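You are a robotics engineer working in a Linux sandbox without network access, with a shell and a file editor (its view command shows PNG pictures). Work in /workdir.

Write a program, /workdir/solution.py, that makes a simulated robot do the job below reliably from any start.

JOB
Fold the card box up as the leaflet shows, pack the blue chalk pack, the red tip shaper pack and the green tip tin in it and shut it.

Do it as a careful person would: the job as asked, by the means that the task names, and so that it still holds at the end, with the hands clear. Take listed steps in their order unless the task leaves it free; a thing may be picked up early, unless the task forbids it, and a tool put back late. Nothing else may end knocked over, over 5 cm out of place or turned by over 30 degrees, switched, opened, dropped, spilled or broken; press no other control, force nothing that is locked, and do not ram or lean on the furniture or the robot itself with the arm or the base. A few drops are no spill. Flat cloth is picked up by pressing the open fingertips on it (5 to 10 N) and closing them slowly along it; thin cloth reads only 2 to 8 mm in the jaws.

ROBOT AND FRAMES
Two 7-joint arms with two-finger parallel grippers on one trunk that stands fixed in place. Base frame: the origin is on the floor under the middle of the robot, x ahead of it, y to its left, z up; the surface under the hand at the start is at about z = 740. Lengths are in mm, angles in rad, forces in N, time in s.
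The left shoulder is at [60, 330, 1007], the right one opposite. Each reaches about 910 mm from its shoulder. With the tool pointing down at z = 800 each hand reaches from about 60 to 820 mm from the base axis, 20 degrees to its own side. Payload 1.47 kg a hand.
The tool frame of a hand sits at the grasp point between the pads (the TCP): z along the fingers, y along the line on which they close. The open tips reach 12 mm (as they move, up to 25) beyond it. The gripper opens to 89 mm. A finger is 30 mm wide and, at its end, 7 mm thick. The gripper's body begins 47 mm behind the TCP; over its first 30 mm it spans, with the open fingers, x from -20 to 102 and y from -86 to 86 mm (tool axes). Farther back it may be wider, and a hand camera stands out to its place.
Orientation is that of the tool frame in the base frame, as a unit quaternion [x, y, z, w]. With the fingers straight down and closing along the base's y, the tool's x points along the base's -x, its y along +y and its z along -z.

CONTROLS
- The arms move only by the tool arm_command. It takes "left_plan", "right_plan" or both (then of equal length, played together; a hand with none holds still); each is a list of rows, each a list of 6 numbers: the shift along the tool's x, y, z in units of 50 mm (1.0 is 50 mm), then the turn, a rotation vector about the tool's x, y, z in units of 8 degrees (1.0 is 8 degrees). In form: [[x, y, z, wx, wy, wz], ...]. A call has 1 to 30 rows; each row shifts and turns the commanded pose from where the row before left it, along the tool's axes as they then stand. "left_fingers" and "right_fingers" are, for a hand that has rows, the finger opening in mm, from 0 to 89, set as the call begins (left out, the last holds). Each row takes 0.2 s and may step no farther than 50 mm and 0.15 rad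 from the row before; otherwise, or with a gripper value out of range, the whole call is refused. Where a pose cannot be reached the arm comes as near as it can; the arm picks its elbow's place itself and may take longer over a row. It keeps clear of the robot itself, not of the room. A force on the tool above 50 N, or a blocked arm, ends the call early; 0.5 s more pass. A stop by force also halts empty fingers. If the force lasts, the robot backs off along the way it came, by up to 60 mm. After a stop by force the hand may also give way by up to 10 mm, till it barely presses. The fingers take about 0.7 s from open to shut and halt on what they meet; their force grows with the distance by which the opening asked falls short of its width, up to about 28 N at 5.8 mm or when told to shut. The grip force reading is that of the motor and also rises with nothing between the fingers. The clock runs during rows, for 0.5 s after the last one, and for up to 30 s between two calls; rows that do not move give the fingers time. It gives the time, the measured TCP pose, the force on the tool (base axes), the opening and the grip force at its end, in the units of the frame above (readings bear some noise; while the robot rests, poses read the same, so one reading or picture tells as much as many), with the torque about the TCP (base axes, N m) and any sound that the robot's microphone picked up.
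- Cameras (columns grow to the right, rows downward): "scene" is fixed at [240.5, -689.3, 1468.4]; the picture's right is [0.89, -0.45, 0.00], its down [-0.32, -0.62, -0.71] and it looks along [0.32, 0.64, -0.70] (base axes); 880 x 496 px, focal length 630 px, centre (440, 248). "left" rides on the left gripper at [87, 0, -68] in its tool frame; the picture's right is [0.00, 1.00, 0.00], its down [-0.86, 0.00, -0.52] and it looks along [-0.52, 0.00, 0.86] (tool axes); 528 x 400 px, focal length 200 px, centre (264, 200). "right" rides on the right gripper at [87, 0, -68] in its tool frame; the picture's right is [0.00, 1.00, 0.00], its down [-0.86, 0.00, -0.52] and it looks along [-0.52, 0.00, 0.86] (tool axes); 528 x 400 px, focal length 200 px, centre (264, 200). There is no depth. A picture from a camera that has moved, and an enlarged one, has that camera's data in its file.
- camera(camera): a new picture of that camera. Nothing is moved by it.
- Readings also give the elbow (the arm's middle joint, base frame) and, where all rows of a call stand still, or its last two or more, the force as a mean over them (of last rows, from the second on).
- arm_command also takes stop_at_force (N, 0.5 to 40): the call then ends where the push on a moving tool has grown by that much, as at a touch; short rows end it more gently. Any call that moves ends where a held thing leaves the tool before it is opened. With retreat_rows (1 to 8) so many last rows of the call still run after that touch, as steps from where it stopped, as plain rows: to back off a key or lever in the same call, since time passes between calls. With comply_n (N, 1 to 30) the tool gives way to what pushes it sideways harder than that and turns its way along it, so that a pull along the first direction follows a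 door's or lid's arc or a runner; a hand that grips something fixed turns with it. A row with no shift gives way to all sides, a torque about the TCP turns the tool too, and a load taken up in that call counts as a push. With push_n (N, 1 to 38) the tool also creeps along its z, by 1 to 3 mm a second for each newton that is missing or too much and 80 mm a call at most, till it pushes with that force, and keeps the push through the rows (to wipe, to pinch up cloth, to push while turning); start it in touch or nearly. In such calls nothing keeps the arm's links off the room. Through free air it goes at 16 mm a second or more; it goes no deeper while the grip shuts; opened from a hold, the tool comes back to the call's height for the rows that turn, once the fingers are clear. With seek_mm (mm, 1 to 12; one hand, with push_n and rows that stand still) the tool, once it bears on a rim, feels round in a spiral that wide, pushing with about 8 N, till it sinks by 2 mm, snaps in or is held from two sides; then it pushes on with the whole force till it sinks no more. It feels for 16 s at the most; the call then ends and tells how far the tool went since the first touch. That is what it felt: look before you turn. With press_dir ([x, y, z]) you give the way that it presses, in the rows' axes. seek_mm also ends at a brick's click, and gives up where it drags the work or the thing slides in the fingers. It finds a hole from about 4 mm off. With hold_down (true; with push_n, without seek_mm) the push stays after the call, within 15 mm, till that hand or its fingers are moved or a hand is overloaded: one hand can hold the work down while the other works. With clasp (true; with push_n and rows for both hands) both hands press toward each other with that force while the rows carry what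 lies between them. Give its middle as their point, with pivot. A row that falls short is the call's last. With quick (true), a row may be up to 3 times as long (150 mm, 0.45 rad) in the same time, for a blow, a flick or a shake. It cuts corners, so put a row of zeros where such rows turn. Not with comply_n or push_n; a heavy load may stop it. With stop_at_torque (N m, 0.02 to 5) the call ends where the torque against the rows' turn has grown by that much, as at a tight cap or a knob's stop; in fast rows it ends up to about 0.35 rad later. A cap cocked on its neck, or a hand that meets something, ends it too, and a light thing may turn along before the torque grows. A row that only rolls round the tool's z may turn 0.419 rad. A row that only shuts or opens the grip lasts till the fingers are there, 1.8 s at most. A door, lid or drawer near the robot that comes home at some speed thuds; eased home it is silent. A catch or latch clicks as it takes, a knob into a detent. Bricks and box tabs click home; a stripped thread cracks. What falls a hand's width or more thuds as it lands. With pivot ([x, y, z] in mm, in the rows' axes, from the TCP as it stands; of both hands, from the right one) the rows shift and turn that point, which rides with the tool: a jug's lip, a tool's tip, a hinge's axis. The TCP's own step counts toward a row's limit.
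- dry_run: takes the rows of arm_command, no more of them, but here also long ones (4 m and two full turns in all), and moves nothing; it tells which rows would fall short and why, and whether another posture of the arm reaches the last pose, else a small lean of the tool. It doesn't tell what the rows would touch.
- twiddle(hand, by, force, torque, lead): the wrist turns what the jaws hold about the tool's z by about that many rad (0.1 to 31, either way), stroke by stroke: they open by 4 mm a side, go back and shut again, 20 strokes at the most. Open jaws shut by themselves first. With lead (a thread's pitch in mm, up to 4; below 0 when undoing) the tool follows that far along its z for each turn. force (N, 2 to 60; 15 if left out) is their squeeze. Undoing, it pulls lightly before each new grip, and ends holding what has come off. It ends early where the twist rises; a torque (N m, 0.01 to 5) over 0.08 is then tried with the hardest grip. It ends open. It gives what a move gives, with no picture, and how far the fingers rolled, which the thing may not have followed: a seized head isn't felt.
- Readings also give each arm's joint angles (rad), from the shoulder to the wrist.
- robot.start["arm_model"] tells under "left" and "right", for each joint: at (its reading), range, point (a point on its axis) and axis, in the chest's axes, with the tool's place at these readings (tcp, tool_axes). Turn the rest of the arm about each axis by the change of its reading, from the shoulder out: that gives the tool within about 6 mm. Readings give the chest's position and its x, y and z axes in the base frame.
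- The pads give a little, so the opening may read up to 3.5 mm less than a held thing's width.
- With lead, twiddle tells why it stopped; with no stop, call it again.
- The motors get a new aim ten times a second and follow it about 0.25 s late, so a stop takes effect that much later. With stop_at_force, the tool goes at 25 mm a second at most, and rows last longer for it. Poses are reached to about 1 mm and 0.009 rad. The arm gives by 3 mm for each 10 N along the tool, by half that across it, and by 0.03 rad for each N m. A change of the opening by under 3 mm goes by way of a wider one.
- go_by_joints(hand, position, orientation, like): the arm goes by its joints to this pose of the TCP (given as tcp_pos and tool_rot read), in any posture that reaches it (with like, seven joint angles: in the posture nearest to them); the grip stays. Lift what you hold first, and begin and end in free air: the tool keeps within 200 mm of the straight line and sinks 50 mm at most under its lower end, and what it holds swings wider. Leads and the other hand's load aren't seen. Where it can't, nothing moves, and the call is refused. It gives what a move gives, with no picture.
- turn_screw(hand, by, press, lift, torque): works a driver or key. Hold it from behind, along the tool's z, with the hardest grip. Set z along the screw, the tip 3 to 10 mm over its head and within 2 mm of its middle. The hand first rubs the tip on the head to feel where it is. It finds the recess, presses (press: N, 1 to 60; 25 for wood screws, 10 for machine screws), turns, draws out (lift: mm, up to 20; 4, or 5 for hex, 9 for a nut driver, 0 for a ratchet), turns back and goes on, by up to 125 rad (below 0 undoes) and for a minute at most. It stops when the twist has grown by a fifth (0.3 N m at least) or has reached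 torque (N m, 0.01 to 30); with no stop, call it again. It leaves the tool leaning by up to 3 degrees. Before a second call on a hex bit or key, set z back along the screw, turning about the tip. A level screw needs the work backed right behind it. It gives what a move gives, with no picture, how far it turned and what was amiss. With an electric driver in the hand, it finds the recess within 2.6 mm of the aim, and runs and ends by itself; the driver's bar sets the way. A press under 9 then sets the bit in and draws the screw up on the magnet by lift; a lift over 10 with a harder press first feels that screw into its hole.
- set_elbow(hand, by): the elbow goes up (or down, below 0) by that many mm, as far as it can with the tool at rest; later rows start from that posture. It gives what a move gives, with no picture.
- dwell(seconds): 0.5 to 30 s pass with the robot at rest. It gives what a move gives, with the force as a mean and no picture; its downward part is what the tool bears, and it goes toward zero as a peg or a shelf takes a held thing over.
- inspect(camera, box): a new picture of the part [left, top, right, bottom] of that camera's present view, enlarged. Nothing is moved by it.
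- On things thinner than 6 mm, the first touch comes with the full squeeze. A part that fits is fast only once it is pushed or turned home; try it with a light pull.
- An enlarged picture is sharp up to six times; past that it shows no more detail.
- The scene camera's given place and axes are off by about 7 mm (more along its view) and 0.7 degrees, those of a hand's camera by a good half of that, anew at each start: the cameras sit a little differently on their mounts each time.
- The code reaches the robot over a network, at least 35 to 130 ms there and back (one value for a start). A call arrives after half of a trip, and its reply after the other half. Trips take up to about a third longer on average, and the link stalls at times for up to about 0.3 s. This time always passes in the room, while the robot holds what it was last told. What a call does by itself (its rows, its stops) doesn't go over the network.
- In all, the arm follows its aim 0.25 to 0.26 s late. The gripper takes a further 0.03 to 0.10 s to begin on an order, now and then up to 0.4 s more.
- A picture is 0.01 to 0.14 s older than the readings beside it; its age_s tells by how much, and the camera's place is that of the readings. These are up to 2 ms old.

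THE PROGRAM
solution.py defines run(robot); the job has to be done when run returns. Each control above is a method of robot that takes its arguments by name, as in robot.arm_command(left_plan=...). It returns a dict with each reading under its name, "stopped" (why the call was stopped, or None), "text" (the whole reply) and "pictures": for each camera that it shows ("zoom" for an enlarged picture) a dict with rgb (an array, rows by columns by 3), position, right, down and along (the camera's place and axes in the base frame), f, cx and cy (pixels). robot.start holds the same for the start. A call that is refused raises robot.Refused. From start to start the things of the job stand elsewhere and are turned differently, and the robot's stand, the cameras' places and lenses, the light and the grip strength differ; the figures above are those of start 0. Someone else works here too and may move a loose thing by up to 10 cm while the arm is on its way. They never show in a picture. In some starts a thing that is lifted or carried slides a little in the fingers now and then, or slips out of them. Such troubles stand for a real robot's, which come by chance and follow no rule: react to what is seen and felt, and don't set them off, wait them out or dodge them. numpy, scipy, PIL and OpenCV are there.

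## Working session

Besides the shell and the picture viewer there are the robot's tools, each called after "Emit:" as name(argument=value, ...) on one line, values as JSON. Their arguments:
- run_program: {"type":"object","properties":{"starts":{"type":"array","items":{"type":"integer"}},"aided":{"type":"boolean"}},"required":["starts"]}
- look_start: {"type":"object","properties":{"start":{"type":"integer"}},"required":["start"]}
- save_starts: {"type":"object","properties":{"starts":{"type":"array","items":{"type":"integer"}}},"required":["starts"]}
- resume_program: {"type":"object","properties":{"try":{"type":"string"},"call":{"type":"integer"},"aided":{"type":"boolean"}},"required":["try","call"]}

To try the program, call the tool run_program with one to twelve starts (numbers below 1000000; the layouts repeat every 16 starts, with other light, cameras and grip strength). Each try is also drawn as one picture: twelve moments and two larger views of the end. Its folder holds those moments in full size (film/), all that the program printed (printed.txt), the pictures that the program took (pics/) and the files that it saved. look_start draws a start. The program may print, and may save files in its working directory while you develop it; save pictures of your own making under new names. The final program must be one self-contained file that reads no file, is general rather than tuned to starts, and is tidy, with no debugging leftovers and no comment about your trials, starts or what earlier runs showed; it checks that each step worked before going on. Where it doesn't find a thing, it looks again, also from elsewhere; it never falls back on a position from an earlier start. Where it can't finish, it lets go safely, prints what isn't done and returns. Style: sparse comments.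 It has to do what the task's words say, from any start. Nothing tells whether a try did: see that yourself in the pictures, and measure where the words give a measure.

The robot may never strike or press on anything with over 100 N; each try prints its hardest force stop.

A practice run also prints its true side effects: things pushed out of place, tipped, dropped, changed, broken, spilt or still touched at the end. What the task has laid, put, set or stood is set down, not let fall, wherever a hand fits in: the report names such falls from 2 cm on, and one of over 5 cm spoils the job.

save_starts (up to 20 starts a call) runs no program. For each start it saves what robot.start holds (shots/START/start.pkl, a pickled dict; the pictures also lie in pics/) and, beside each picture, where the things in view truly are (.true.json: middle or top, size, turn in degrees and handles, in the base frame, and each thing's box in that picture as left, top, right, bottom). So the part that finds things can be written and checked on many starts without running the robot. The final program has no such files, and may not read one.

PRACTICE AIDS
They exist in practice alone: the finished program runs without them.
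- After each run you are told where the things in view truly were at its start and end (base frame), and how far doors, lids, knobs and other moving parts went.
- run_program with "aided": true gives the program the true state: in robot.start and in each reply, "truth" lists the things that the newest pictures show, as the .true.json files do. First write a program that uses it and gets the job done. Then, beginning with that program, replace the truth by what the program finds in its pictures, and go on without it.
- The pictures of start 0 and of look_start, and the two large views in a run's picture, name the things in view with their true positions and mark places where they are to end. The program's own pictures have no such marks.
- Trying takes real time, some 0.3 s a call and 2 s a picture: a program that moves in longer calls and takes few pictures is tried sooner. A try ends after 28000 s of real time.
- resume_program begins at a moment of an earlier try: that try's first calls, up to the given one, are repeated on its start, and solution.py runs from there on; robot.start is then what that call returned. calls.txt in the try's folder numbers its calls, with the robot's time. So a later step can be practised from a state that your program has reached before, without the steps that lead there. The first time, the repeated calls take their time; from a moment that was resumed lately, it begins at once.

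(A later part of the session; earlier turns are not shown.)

```bash
cd /workdir; cat src/b_sight.py
```

```text
def mirrored(half):
    return half + [(-u, v) for u, v in reversed(half)]


def box_panels():
    """Name: (parent, a point of the crease, the way from the crease into the panel, outline) on the flat blank."""
    panels = {
        "base": (None, None, None, mirrored([(86.5, -66.5), (86.5, 66.5)])),
        "front": ("base", (0, -66.5), -V, mirrored([(87.5, -109.7), (87.5, -66.5)])),
        "top": ("front", (0, -109.7), -V, mirrored([(83, -116.3), (83, -109.7)])),
        "inner": ("top", (0, -116.3), -V, mirrored([(80.5, -156), (83, -116.3)])),
        "back": ("base", (0, 66.5), V, mirrored([(87.5, 66.5), (87.5, 109.7)])),
        "lid": ("back", (0, 109.7), V, mirrored([(82, 109.7), (82, 232.7)])),
        "flap": ("lid", (0, 232.7), V, mirrored([(77, 232.7), (66, 268)])),
    }
    for h, name in HAND.items():
        for part, parent, crease, way, outline in (
                ("side", "base", (86.5, 0), U * h, [(86.5, -63.3), (129.7, -63.3), (129.7, 63.3), (86.5, 63.3)]),
                ("front ear", name + " side", (0, -63.3), -V,
                 [(89.3, -63.3), (128.2, -63.3), (128.2, -98), (118.5, -118), (89.3, -118)]),
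                ("back ear", name + " side", (0, 63.3), V,
                 [(89.3, 63.3), (128.2, 63.3), (128.2, 94), (118.5, 113), (89.3, 113)]),
                ("tab", "inner", (0, -156), -V, [(31, -159), (64, -159), (64, -156), (31, -156)]),
                ("wing", "lid", (82, 0), U * h,
                 [(82, 115), (90, 117), (100, 125), (110, 140), (118, 155), (118, 213), (82, 227)])):
            panels[f"{name} {part}"] = (parent, (crease[0] * h, crease[1]), way, [(u * h, v) for u, v in outline])
    return panels


PANELS = box_panels()
FLAT = {name: 0.0 for name in PANELS if name != "base"}
MIDDLE = vec(0, 55, 0)
THINGS = {"red tip shaper pack": (72, 34, 20), "blue chalk pack": (54, 28, 25), "green tip tin": (45, 45, 19)}
RED, BLUE, TIN = THINGS


def prism(outline, low, high):
    return np.array([(u, v, z) for z in (low, high) for u, v in outline], float)


SLABS = {name: prism(panel[3], 0, 3) for name, panel in PANELS.items()}


def spin(axis, deg):
    return cv2.Rodrigues(np.radians(deg) * np.asarray(axis, float))[0]


def box_solids(state):
    """The corners of each panel for a place of the box and an angle of each crease."""
    placed = {"base": (spin(Z, state["yaw"]), vec(state["u"], state["v"], 0))}
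    for name, (parent, crease, way, _) in PANELS.items():
        if parent:
            rot, shift = placed[parent]
            hinge, fold = vec(*crease, 1.5), spin((way[1], -way[0], 0), state[name])
            placed[name] = rot @ fold, shift + rot @ (hinge - fold @ hinge)
    return [SLABS[name] @ rot.T + shift for name, (rot, shift) in placed.items()]


def thing_solids(state):
    length, width, height = state["size"]
    if state["round"]:
        outline = [(length / 2 * cos(a), width / 2 * sin(a)) for a in range(0, 360, 20)]
    else:
        outline = mirrored([(length / 2, -width / 2), (length / 2, width / 2)])
    return [prism(outline, 0, height) @ spin(Z, state["yaw"]).T + vec(state["u"], state["v"], state["z"])]


def gripper_solids(opening):
    """Blocks that cover the gripper, in tool axes."""
    def block(x, y0, y1, z0, z1):
        return prism([(-x, y0), (x, y0), (x, y1), (-x, y1)], z0, z1)

    half, end = opening / 2, tip(opening)[2]
    solids = [block(42, -66, 66, -70, -40)]
    for s in (1, -1):
        solids += [block(19, s * (half - 4), s * (half + 18), end - 50, end + 4),
                   block(22, s * (half * 0.5 - 4), s * (half + 44), -50, end - 38)]
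    return solids


class View:
    """A picture, its camera and what each pixel's colour says."""

    def __init__(self, name, picture, fix, cast=None, hand=None):
        self.name, self.fix = name, fix
        self.origin = TO_BASE.inv().apply(picture["position"] - TABLE_TOP)
        self.axes = TO_BASE.inv().apply(np.array([picture[k] for k in ("right", "down", "along")]))
        self.f, self.centre = picture["f"], vec(picture["cx"], picture["cy"]) - 0.5
        rgb = cv2.GaussianBlur(np.asarray(picture["rgb"], np.float32), (0, 0), 0.8) + 6
        self.light = np.log(rgb.mean(2))
        self.open = np.ones(rgb.shape[:2], bool)
        if hand:
            pose, opening = hand
            solids = [Frame(*pose).rot.apply(s) + pose[0] for s in gripper_solids(opening)]
            self.open = self.shadow(solids) == 0
        red, blue = np.log(rgb[..., 0] / rgb[..., 1]), np.log(rgb[..., 2] / rgb[..., 1])
        if cast is None:
            bright = self.light > np.percentile(self.light, 40)
            tan = bright & (red > 0.07) & (red < 0.24) & (blue < -0.16) & (blue > -0.36)
            cast = vec(np.median(red[tan]) - 0.13, np.median(blue[tan]) + 0.24) if tan.sum() > 3000 else vec(0, 0)
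        self.cast = cast
        self.red, self.blue = red - np.float32(cast[0]), blue - np.float32(cast[1])
        self.tan = rgb @ np.float32([np.exp(-cast[0]), -0.55, -0.45 * np.exp(-cast[1])])
        self.hues = {RED: self.red + self.blue * 0.8 > 0.13,
                     BLUE: (self.blue > 0.04) & (self.blue - self.red > 0.2),
                     TIN: (self.red + self.blue * 0.5 < -0.42) & (self.blue < -0.15)}
        self.card = (0.75 * self.red - 0.65 * self.blue > 0.16) & (self.tan > 12) & (self.red > 0) & ~self.hues[RED]
        self.table = (self.red < -0.06) & (self.blue < -0.05) & ~self.hues[TIN]
        usual = np.median(self.light[self.table]) if self.table.any() else np.inf
        self.glare = (self.light > usual + 0.25) & (np.abs(self.red + 0.06) < 0.08) & (np.abs(self.blue + 0.06) < 0.075)
        packs = cv2.dilate((self.hues[RED] | self.hues[BLUE] | self.hues[TIN]).astype(np.uint8), np.ones((5, 5))) > 0
        self.clear = self.open & ~packs

    def project(self, points, fix=None):
        fix = self.fix if fix is None else fix
        seen = (points - self.origin) @ (cv2.Rodrigues(np.radians(fix[3:]))[0] @ self.axes).T + fix[:3]
        return self.centre + self.f * seen[..., :2] / np.maximum(seen[..., 2:], 5)

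    def shadow(self, solids, scale=1.0):
        """The pixels that the solids cover."""
        mask = np.zeros([int(n * scale) for n in self.light.shape], np.uint8)
        for solid in solids:
            corners = np.clip((self.project(solid) + 0.5) * scale - 0.5, -2e4, 2e4)
            cv2.fillConvexPoly(mask, cv2.convexHull((corners * 16).astype(np.int32)), 1, shift=4)
        return mask

    def sample(self, image, pixels):
        pixels = pixels.astype(np.float32)
        if not pixels.size:
            return pixels[..., 0]
        return cv2.remap(image.astype(np.float32), pixels[..., 0], pixels[..., 1], cv2.INTER_LINEAR)

    def outline(self, solids):
        """Points along the solids' common outline, as (solid, corner, corner, share), with outward normals."""
        first = np.cumsum([0] + [len(s) for s in solids])
        pixels = self.project(np.concatenate(solids))
        marks = []
        for k in range(len(solids)):
            hull = first[k] + cv2.convexHull(pixels[first[k]:first[k + 1]].astype(np.float32), returnPoints=False)[:, 0]
            for a, b in zip(hull, np.roll(hull, -1)):
                n = min(int(np.linalg.norm(pixels[b] - pixels[a]) / 3), 60)
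                marks += [(a, b, (i + 0.5) / n) for i in range(n)]
        a, b, share = np.array(marks).reshape(-1, 3).T
        a, b, share = a.astype(int), b.astype(int), share[:, None]
        along = pixels[b] - pixels[a]
        normals = along[:, ::-1] * vec(1, -1) / np.linalg.norm(along, axis=1, keepdims=True)
        corners = np.concatenate(solids)
        spots = self.project(corners[a] * (1 - share) + corners[b] * share)
        probes = spots[:, None] + normals[:, None] * vec(-2.5, 1, 2.5, 4)[:, None]
        covered = self.sample(self.shadow(solids, 3), probes * 3 + 1) > 0.5
        keep = covered[:, 0] & ~covered[:, 1:].any(1)
        return a[keep], b[keep], share[keep], spots[keep], normals[keep]

    def rim(self, solids, reach):
        """Where the card's rim really lies across the solids' outline."""
        a, b, share, spots, normals = self.outline(solids)
        if not len(a):
            return a, b, share, spots, normals, np.zeros(0, bool)
        steps = np.arange(-reach - 3, reach + 3.01, 0.5)
        probes = spots[:, None] + normals[:, None] * steps[:, None]
        seen = self.sample(self.clear, probes)[:, np.abs(steps) <= 4].min(1) > 0.9
        tan = self.sample(self.tan, probes)
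        drop = sum(tan[:, 6 - k:len(steps) - 6 - k] - tan[:, 6 + k:len(steps) - 6 + k] for k in range(1, 6)) / 5
        card = self.sample(self.card, probes)
        likely = (1.2 - card[:, 12:]) * (0.2 + card[:, :-12]) * (1 - 0.3 * (steps[6:-6] / reach) ** 2)
        rough = np.argmax(drop * likely, 1)
        near = np.abs(np.arange(drop.shape[1]) - rough[:, None]) <= 3
        best = np.clip(np.argmax(drop * near, 1), 1, drop.shape[1] - 2)
        before, peak, after = (drop[np.arange(len(best)), best + k] for k in (-1, 0, 1))
        offset = steps[6 + best] + 0.25 * np.clip((after - before) / np.maximum(2 * peak - before - after, 1e-4), -2, 2)
        spots = spots + normals * offset[:, None]
        return a[seen], b[seen], share[seen], spots[seen], normals[seen], peak[seen] > 6


def plan_view(views, score, height, cell=4):
    """The views' scores summed over a level grid, and the grid."""
    grid = np.stack([*np.meshgrid(np.arange(-700, 700, cell), np.arange(0, 1040, cell))], -1).astype(float)
    points = np.dstack([grid, np.full(grid.shape[:2], float(height))])
    total = np.zeros(grid.shape[:2], np.float32)
    for view in views:
        ahead = (points - view.origin) @ view.axes[2] > 50
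        total += view.sample(score(view) * view.open, view.project(points)) * ahead
    return total, grid


def find_blank(views):
    """Search the whole table for the flat blank."""
    top, grid = plan_view(views, lambda view: view.card * 1.0 - view.table, 3)
    top, best = np.clip(top, -1, 1), (-np.inf,)
    for yaw in range(-180, 180, 4):
        centre = -turn(Z, yaw).apply(MIDDLE)
        shape = np.zeros((129, 129), np.uint8)
        for solid in box_solids(dict(FLAT, u=centre[0], v=centre[1], yaw=yaw)):
            cv2.fillConvexPoly(shape, cv2.convexHull(np.round(solid[:, :2] / 4 + 64).astype(np.int32)), 1)
        shape = 2.0 * shape - cv2.dilate(shape, np.ones((9, 9)))
        _, score, _, (col, row) = cv2.minMaxLoc(cv2.filter2D(top, -1, shape, borderType=cv2.BORDER_CONSTANT))
        best = max(best, (score / np.abs(shape).sum(), *(grid[row, col] + centre[:2]), yaw))
    return dict(FLAT, u=best[1], v=best[2], yaw=best[3]) if best[0] > 0.35 else None


def climb(score, state, steps, rounds):
    """Improve the named entries of a state one by one, with ever smaller steps."""
    best = score(state)
    for k in range(rounds):
        for _ in range(6):
            before = best
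            for name, step in steps.items():
                for sign in (1, -1):
                    trial = {**state, name: state[name] + sign * step / 2 ** k}
                    value = score(trial)
                    if value > best:
                        state, best = trial, value
                        break
            if best == before:
                break
    return state, best


def fit_rim(views, state, spread, reaches=(8, 4, 2.5), calibrate=False):
    """Fit the box's outline to the card's rim; `spread` names what is free and how far it is trusted.

    Returns the new state and the share of the outline that lies on the rim.
    """
    names, start = list(spread), state
    fixes = {view.name: view.fix for view in views} if calibrate else {}
    trust = np.concatenate([list(spread.values())] + [[4, 4, 4, 0.5, 0.5, 0.5]] * len(fixes))
    prior = np.concatenate([[start[name] for name in names]] + [np.zeros(6)] * len(fixes))
    x = np.concatenate([prior[:len(names)], *fixes.values()])

    def misses(x):
        corners = np.concatenate(box_solids({**start, **dict(zip(names, x))}))
        fix = dict(zip(fixes, x[len(names):].reshape(-1, 6)))
        return np.concatenate([
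            ((view.project(corners[a] * (1 - share) + corners[b] * share, fix.get(view.name)) - spots) * normals).sum(1)[hit]
            for view, (a, b, share, spots, normals, hit) in zip(views, rims)])

    for reach in reaches:
        rims = [view.rim(box_solids(state), reach) for view in views]
        soft = reach / 4

        def residuals(x):
            miss = misses(x) / soft
            return np.concatenate([np.sign(miss) * np.sqrt(np.log1p(miss ** 2)) * 0.5, (x - prior) / trust])

        x = least_squares(residuals, x, x_scale=trust, diff_step=None, max_nfev=12).x
        state = {**start, **dict(zip(names, x))}
        for fix, new in zip(fixes.values(), x[len(names):].reshape(-1, 6)):
            fix[:] = new
    return state, (np.abs(misses(x)) < 1.2).sum() / max(sum(len(rim[0]) for rim in rims), 60)


def agreement(views, maps, solids, scale=0.5):
    return sum(float((view.shadow(solids, scale) * score).sum()) for view, score in zip(views, maps))


def shrunk(score, scale=0.5):
    return cv2.resize(score.astype(np.float32), None, fx=scale, fy=scale, interpolation=cv2.INTER_AREA)


def edges(views, solid):
    """How well a solid's outline lies on steps of brightness."""
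    steps = []
    for view in views:
        *_, spots, normals = view.outline([solid])
        probes = spots[:, None] + normals[:, None] * vec(-1.3, 1.3)[:, None]
        inner, outer = view.sample(view.light, probes).T
        steps.append(np.minimum(np.abs(outer - inner), 0.2)[view.sample(view.open, probes).min(1) > 0.9])
    return np.concatenate(steps + [np.zeros(5)]).mean()


def measure(views, before, expected):
    """The box's state, given what it was before a move and the angles that the move was to leave."""
    maps = [shrunk((2.0 * view.card - 1) * view.clear) for view in views]
    loose = [name for name in expected if name.endswith(("ear", "wing"))]
    walls = [name for name in expected if name not in loose and name != "top"]

    def score(state):
        return agreement(views, maps, box_solids(state))

    def fit(shifts):
        found = []
        for angles in ({}, expected)[:1 + bool(expected)]:
            state = max((dict(before, u=before["u"] + u, v=before["v"] + v, yaw=before["yaw"] + yaw, **angles)
                         for u, v, yaw in shifts), key=score)
            state, _ = climb(score, state, dict(u=12, v=12, yaw=6), 2)
            found.append(climb(score, state, dict(u=4, v=4, yaw=2, **dict.fromkeys(walls, 12)), 3))
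        state, _ = max(found, key=lambda pair: pair[1])
        return fit_rim(views, state, dict(u=20, v=20, yaw=10, **dict.fromkeys(walls, 10)), (4, 2.5))

    state, share = fit([(0, 0, 0)])
    if share < 0.7:
        far = [(u, v, yaw) for u in range(-120, 121, 40) for v in range(-160, 161, 40) for yaw in range(-60, 61, 30)]
        state, share = max((state, share), fit(far), key=lambda pair: pair[1])
    for name in loose:
        k = list(PANELS).index(name)
        state[name] = max(range(-70, 130, 2), key=lambda angle: edges(views, box_solids({**state, name: angle})[k]))
    return state, share


def find_tin(views, middle, half, allowed, floor):
    """The tin shows as a deep green disc with a pale rim; where it is known to lie, it may be white with glare."""
    def ring(image, radius):
        return np.stack([np.roll(image, (round(radius * sin(a) / cell), round(radius * cos(a) / cell)), (0, 1))
                         for a in range(0, 360, 20)])

    for reach, cell in ((half, 2), (18, 1)):
        grid = np.stack(np.meshgrid(*(np.arange(c - reach - 36, c + reach + 37, cell) for c in middle)), -1)
        points = np.dstack([grid, np.full(grid.shape[:2], floor(*middle) + THINGS[TIN][2])])
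        votes = counts = 0
        for view in views:
            pixels = view.project(points)
            light, top, other, seen = (view.sample(image, pixels) for image in (
                view.light, view.hues[TIN] | view.glare & (half < 30), view.glare | view.clear & ~view.card & ~view.table,
                view.open))
            disc = np.minimum(1.6 * np.mean([ring(top, r) for r in (9, 14, 17)], (0, 1)), 1)
            disc = np.maximum(disc - np.maximum(3 * ring(other, 34).mean(0) - 0.3, 0), 0)
            rim = np.clip((ring(light, 20.3) - ring(light, 24.5)) / 0.12, -1, 1) * (ring(light, 27) > 1)
            seen = ring(seen, 17).mean(0)
            votes = votes + (disc * (0.4 + 0.6 * seen) + np.maximum(rim.mean(0) - 0.15, 0) * np.minimum(4 * disc, 1))
            counts = counts + seen
        counts = np.maximum(counts if cell == 2 else counts[54, 54], 0.75 + 0.2 * len(views))
        inside = allowed(grid) & (np.abs(grid - middle).max(-1) <= reach)
        _, peak, _, (col, row) = cv2.minMaxLoc(cv2.GaussianBlur(votes / counts, (0, 0), 0.8) * inside)
        middle = grid[row, col]
    return dict(u=middle[0], v=middle[1], z=floor(*middle), yaw=0, size=THINGS[TIN], round=True) if peak > 0.65 else None


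def find_pack(views, name, allowed, floor):
    """Find a pack where `allowed` says it may be; `floor` gives the height that it lies at."""
    masks = {view: cv2.morphologyEx(view.hues[name].astype(np.uint8), cv2.MORPH_CLOSE, np.ones((7, 7))) for view in views}
    votes, grid = plan_view(views, masks.get, 15)
    seen, _ = plan_view(views, lambda view: 1.0, 15)
    votes = cv2.blur(votes / np.maximum(seen, 0.5 + 0.25 * len(views)), (7, 7)) * allowed(grid)
    _, peak, _, (col, row) = cv2.minMaxLoc(votes)
    if peak < 0.25:
        return None
    u, v = grid[row, col]
    a, b, c = THINGS[name]
    maps = [shrunk((2.0 * masks[view] - 1) * view.open, 1) for view in views]

    def score(state):
        return agreement(views, maps, thing_solids(state), 1)

    found = []
    for size, doubt in ((a, b, c), 1), ((a, c, b), 0.88), ((b, c, a), 0.88):
        starts = [dict(u=u, v=v, z=floor(u, v), yaw=yaw, size=size, round=False) for yaw in range(0, 180, 30)]
        state, value = climb(score, max(starts, key=score), dict(u=8, v=8, yaw=16), 5)
        found.append((value * doubt, state))
    value, state = max(found, key=lambda pair: pair[0])
    return state if value > 0.15 * agreement(views, [view.open for view in views], thing_solids(state), 1) > 0 else None


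def find_edge(views):
    """How far ahead the table's near edge lies."""
    u, v = np.meshgrid(np.arange(-450, 450, 6.0), np.arange(120, 640, 1.0))
    points, rise = np.dstack([u, v, 0 * u]), 0
    for view in views:
        pixels = view.project(points)
        table, seen = view.sample(view.table, pixels), view.sample(view.open & ~view.card, pixels)
        rise = rise + ((table[6:] - table[:-6]) * seen[6:] * seen[:-6]).sum(1)
    k = int(np.argmax(rise))
    near = slice(max(k - 6, 0), k + 7)
    return float(np.average(v[3:-3, 0][near], weights=np.maximum(rise[near], 1e-6))) if rise[k] > 15 else None
```

```bash
cd /workdir; cat src/c_room.py; cat build.py; cat dev/spy.py; ls runs | tail -12
```

```text
VIEWPOINTS = [(190, 55, 210), (130, 120, 280), (250, 10, 250)]


class Room(Arms):
    """Looks at the table and keeps track of what lies on it."""

    def __init__(self, robot):
        super().__init__(robot)
        self.fix = {name: np.zeros(6) for name in ("scene", *HAND.values())}
        self.cast = {}
        self.box = self.edge = self.grid = self.table = self.room = None
        self.things = {}

    def seen(self, name, picture):
        hand = next(((self.measured(h), self.opening(h)) for h in HAND if HAND[h] == name), None)
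        return View(name, picture, self.fix[name], self.cast.get(name), hand)

    def view(self, name):
        reply = self.robot.camera(camera=name)
        return self.seen(name, reply["pictures"][name])

    def views_from(self, places, cameras):
        """Pictures from both hands, with the wrists rolled as given."""
        self.frame = Frame()
        self.reach({h: self.swing(h, (places[h], tool(cameras[h]))) for h in HAND}, {RIGHT: 0, LEFT: 0})
        self.wait(0.5)
        return [self.view(name) for name in HAND.values()]

    def survey(self):
        """Find the blank, calibrate the hands' cameras on it, and map the table."""
        first = [self.seen(name, picture) for name, picture in self.robot.start["pictures"].items()]
        box = find_blank(first)
        for ahead in (450, 620):
            box = box or find_blank(self.views_from({h: vec(150 * h, ahead, 230) for h in HAND}, {RIGHT: -V, LEFT: -V}))
        if box is None:
            raise Failed("the blank was not found")
        u, v, _ = Frame.flat(box).out((MIDDLE, tool(V)))[0]
        middle, views = vec(np.clip(u, -80, 80), np.clip(v, 440, 630), 215), []
        for apart, ahead, cameras in ((100, 0, (-V, -V)), (95, 0, (U, -U)), (100, 10, (V, V))):
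            views += self.views_from({h: middle + vec(apart * h, ahead, 0) for h in HAND}, dict(zip(HAND, cameras)))
        self.cast = {name: np.median([view.cast for view in views if view.name == name], 0) for name in HAND.values()}
        self.box, share = fit_rim(views, find_blank(views) or box, dict(u=50, v=50, yaw=20), (10, 5, 2.5), True)
        self.edge = find_edge(views)
        if share < 0.6 or self.edge is None:
            raise Failed("the blank and the table's edge were not made out")
        self.map_table(views + first)
        for name in THINGS:
            self.search(name, views + [view for view in first if view.name != "scene"])

    def map_table(self, views):
        """`table` holds how far each cell lies from the table's rim, `room` how far from what stands on it."""
        green, self.grid = plan_view(views, lambda view: view.table, 0)
        free = cv2.morphologyEx(np.uint8((green > 0.9) & (self.grid[..., 1] > self.edge)), cv2.MORPH_OPEN, np.ones((4, 4)))
        _, labels, stats, _ = cv2.connectedComponentsWithStats(free)
        free = np.uint8(np.isin(labels, 1 + np.flatnonzero(stats[1:, cv2.CC_STAT_AREA] > 600)))
        top = cv2.fillConvexPoly(np.zeros_like(free), cv2.convexHull(cv2.findNonZero(free)), 1)
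        self.table = cv2.distanceTransform(top, cv2.DIST_L2, 5) * 4
        taken = np.uint8((self.table > 12) & (free == 0) & ~self.covered(box_solids(self.box), 16))
        self.room = cv2.distanceTransform(1 - cv2.morphologyEx(taken, cv2.MORPH_OPEN, np.ones((4, 4))), cv2.DIST_L2, 5) * 4

    def cell(self, place):
        index = np.round((np.asarray(place)[..., :2] - self.grid[0, 0]) / 4).astype(int)
        return tuple(np.clip(index[..., 1 - k], 0, self.grid.shape[k] - 1) for k in (0, 1))

    def covered(self, solids, margin=0):
        """The cells of the map that lie under the solids, or within a margin of them."""
        mask = np.ones(self.grid.shape[:2], np.uint8)
        for solid in solids:
            corners = np.round((solid[:, :2] - self.grid[0, 0]) * 4).astype(np.int32)
            cv2.fillConvexPoly(mask, cv2.convexHull(corners), 0, shift=4)
        return cv2.distanceTransform(mask, cv2.DIST_L2, 5) <= margin / 4

    def floor(self, u, v):
        lying = [solid for solid in box_solids(self.box) if solid[:, 2].max() < 8]
        return 3.0 * self.covered(lying)[self.cell((u, v))]

    def spot(self, name, views, near=None):
        """Find a thing in the pictures, near a place or anywhere on the table, and note where it is."""
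        def allowed(grid):
            return (self.table[self.cell(grid)] > 12) & (np.linalg.norm(grid - middle, axis=-1) < half)

        thing, middle = None, vec(0, 560) if near is None else vec(*near[:2])
        for half in (480,) if near is None else (24, 150):
            if name == TIN:
                thing = thing or find_tin(views, middle, half, allowed, self.floor)
            elif half > 30:
                thing = find_pack(views, name, allowed, self.floor)
        if thing:
            self.things[name] = thing
        return thing

    def where(self, name):
        return vec(*(self.things[name][key] for key in "uvz"))

    def search(self, name, views=None):
        """Find a thing anywhere on the table, looking from ever other places."""
        if views and self.spot(name, views):
            return
        for apart, ahead, camera in ((130, 0, V), (280, 60, V), (250, 120, -V), (110, 160, V), (330, 0, -V)):
            places = {h: vec(apart * h, min(self.edge + 90 + ahead, 620), 230) for h in HAND}
            if self.spot(name, self.views_from(places, {RIGHT: camera, LEFT: camera})):
                return
        raise Failed(f"the {name} was not found")

    def rise(self, *hands, height=130):
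        self.go({h: (vec(*self.pose(h)[0][:2], max(height, self.pose(h)[0][2])), self.pose(h)[1]) for h in hands})

    def home(self, *hands, place=VIEWPOINTS[0]):
        """Take the hands up beside the box, from where their cameras see it."""
        self.frame = Frame((np.clip(self.box["u"], -60, 60), np.clip(self.box["v"], 370, 520), 0))
        self.reach({h: self.swing(h, (vec(h, 1, 1) * place, tool(V))) for h in hands}, {h: 0 for h in hands})
        for h in hands:
            self.ease(h)
        self.frame = Frame.flat(self.box)

    def look(self, expected=None):
        """Measure where the box stands and how its creases are bent."""
        for place in VIEWPOINTS:
            self.home(RIGHT, LEFT, place=place)
            self.wait(0.5)
            views = [self.view(name) for name in HAND.values()]
            state, share = measure(views, self.box, expected or {})
            if share > 0.5:
                self.box, self.frame = state, Frame.flat(state)
                return views
        raise Failed("the box was not made out")
"""build.py final | dev [cheat] [save] [last=N] [ck=path] [x=extra.py]"""
import sys,glob,zlib,base64
a=sys.argv[1:];src=''.join(open(f).read() for f in sorted(glob.glob('/workdir/src/[a-z]_*.py')))
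if a[0]=='dev':
    o=dict(x.split('=') for x in a if '=' in x)
    st=base64.b64encode(zlib.compress(open(o['ck'],'rb').read(),9)).decode() if 'ck' in o else ''
    src+=f"\nCHEAT={'cheat' in a}\nSAVE={'save' in a}\nLAST={o.get('last',99)}\nSTATE={st!r}\n"+open('/workdir/dev/spy.py').read()
    if 'x' in o: src+=open(o['x']).read()
compile(src,'solution.py','exec')
open('/workdir/solution.py','w').write(src);print(len(src.split('\n')),'lines')


# ---- dev only ----
import pickle, sys, time, traceback, base64, zlib
TRUE = {'front wall': 'front', 'wall top': 'top', 'inner wall': 'inner', 'back wall': 'back', 'lid flap': 'flap',
        'left lid wing': 'left wing', 'right lid wing': 'right wing'}
ABBR = {'left side': 'LS', 'right side': 'RS', 'left front ear': 'LFE', 'right front ear': 'RFE', 'left back ear': 'LBE', 'right back ear': 'RBE',
        'front': 'FW', 'top': 'WT', 'inner': 'IW', 'back': 'BW', 'lid': 'LID', 'left wing': 'LW', 'right wing': 'RW', 'flap': 'FL'}
LOG = open('log.txt', 'w')
def say(*a): print(*a, file=LOG, flush=True)
class Spy:
    def __init__(s, robot, n=0):
        s.rb, s.start, s.Refused, s.n, s.T, s.job, s.last, s.pics, s.t = robot, robot.start, robot.Refused, n, {}, None, {}, [], 0
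        s.take(robot.start)
    def take(s, r):
        for t in r.get('truth') or []: s.T[t['name']] = t
    def true(s):
        if 'card box' not in s.T: return None
        b = s.T['card box']; st = dict(FLAT, u=-b['centre'][1], v=b['centre'][0], yaw=wrap(b['yaw'] + 90), tilt=b['tilt'])
        for k, t in s.T.items():
            if k.startswith('card box ') and 'now' in t: st[TRUE.get(k[9:], k[9:])] = t['now']
        return st
    def __getattr__(s, name):
        def call(**kw):
            s.n += 1
            try: r = getattr(s.rb, name)(**kw)
            except s.Refused as e:
                say(s.n, 'REFUSED', name, str(e)[:200]); raise
            s.take(r); j = s.job
            if name == 'camera':
                s.pics.append(r['pictures'][kw['camera']]); return r
            f = sys._getframe(1); who = []
            while f and len(who) < 2:
                if f.f_code.co_name not in ('go', 'reach', 'push', 'wait', 'until', 'work', '<lambda>', 'call'): who.append(f'{f.f_code.co_name}')
                f = f.f_back
            j.reading = r; s.t = r['time_s']; o = f"{s.n} {r['time_s']:.0f}s {'<'.join(who)}:"
            fm = lambda x: ','.join(f'{a:.0f}' for a in x)
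            for h in HAND:
                if HAND[h] + '_plan' in kw or kw.get('hand') == HAND[h]:
                    o += f" {HAND[h][0].upper()}({fm(j.pose(h)[0])}) F({fm(j.force(h))}) w{j.opening(h):.0f}"
            if r['stopped']: o += ' STOP ' + r['stopped'][11:75]
            for l in r['text'].split('\n'):
                if any(k in l for k in ('heard', 'short')): o += ' [' + l[:170] + ']'
            st = s.true()
            if st:
                o += ' |'
                for k, a in ABBR.items():
                    if abs(st[k] - s.last.get(k, 0)) > 1.5: o += f' {a}={st[k]:.0f}'; s.last[k] = st[k]
                if j.box:
                    d = Frame.flat(j.box).rot.inv().apply((st['u'] - j.box['u'], st['v'] - j.box['v'], 0))
                    o += f" b({d[0]:.0f},{d[1]:.0f},{wrap(st['yaw'] - j.box['yaw']):.0f}{',t%d' % st['tilt'] if st['tilt'] else ''})"
            say(o)
            return r
        return call
KEEP = ('fix', 'cast', 'box', 'edge', 'grid', 'table', 'room', 'things')
def checkpoint(job, k):
    st = {a: getattr(job, a) for a in KEEP}
    for a in ('table', 'room'):
        if st[a] is not None: st[a] = np.minimum(st[a], 250).astype(np.uint8)
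    st['grid'] = None
    pickle.dump((k, job.robot.n, st), open(f'ck_{k:02d}_{job.robot.n}.pkl', 'wb'))
_seen = Room.seen
def seen(self, name, picture):
    view = _seen(self, name, picture)
    hand = next(((self.measured(h), self.opening(h)) for h in HAND if HAND[h] == name), None)
    view.raw = (name, {k: picture[k] for k in ('rgb', 'position', 'right', 'down', 'along', 'f', 'cx', 'cy')}, self.fix[name], self.cast.get(name),
                hand and ((hand[0][0], hand[0][1].as_quat()), hand[1]))
    return view
Room.seen = seen
_measure = measure
def measure(views, before, expected):
    t0 = time.process_time(); got, share = _measure(views, before, expected); st = SPY.true()
    pickle.dump(([v.raw for v in views], before, expected, st, got, SPY.job.things), open(f'look_{SPY.n:04d}.pkl', 'wb'))
    o = f"LOOK {SPY.n} {share:.2f} ({got['u']:.0f},{got['v']:.0f},{got['yaw']:.0f})"
    if st: o += f" err({got['u'] - st['u']:.1f},{got['v'] - st['v']:.1f},{wrap(got['yaw'] - st['yaw']):.1f})"
    for k, a in ABBR.items():
        if k in expected or (st and abs(st[k] - got[k]) > 6): o += f" {a}={got[k]:.0f}" + (f"/{st[k]:.0f}" if st else '')
    say(o, f'{time.process_time() - t0:.1f}s')
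    if CHEAT and st:
        got, share = {k: st[k] for k in got}, 1
    return got, share
_spot = Room.spot
def spot(self, name, views, near=None):
    got = _spot(self, name, views, near); t = SPY.T.get(name)
    pickle.dump(([v.raw for v in views], name, t, got), open(f'thing_{SPY.n:04d}_{name[:3]}.pkl', 'wb')) if SAVE else None
    o = f"THING {SPY.n} {name[:4]} n={len(views)} " + (f"({got['u']:.0f},{got['v']:.0f},{got['yaw']:.0f}) {got['size'] if got['size'] != THINGS[name] else ''}" if got else 'none')
    if got and t: o += f" err({got['u'] + t['centre'][1]:.1f},{got['v'] - t['centre'][0]:.1f},{wrap(got['yaw'] - t['yaw'] - 90, 180) * (name != TIN):.0f})"
    say(o)
    return got
Room.spot = spot
def run(robot):
    global SPY
    k0, n, st = pickle.loads(zlib.decompress(base64.b64decode(STATE))) if STATE else (0, 0, None)
    SPY = Spy(robot, n); t0 = time.time()
    if 'left_tcp_pos' not in robot.start: SPY.start = robot.dwell(seconds=0.5); SPY.n += 1; SPY.take(SPY.start)
    job = SPY.job = Job(SPY)
    if st:
        for a, x in st.items(): setattr(job, a, x)
        job.grid = plan_view([], None, 0)[1]; job.table, job.room = job.table.astype(np.float32), job.room.astype(np.float32)
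        job.frame = Frame.flat(job.box)
    _look = job.look
    def look(*a, **kw):
        r = _look(*a, **kw); checkpoint(job, k); return r
    job.look = look
    for k, (what, step) in enumerate(STEPS):
        if k < k0: continue
        if k > LAST: break
        say('STEP', k, what); checkpoint(job, k)
        try:
            step(job)
            if k == 0:
                t = SPY.true()
                say('SURVEY edge', job.edge, [round(float(job.box[a] - (t[a] if t else 0)), 1) for a in ('u', 'v', 'yaw')])
        except (Failed, robot.Refused) as error:
            print('FAILED', k, what, error, 'call', SPY.n); job.withdraw(); break
        except Exception:
            print('CRASH', k, traceback.format_exc()[-700:]); break
    print(f'end step {k} calls {SPY.n} t {SPY.t:.0f}s real {time.time() - t0:.0f}s')
032_start11
033_start11
034_start11
035_start11
036_start11
037_start11
038_start11
040_start11
041_start0
041_start1
041_start12
041_start6
```

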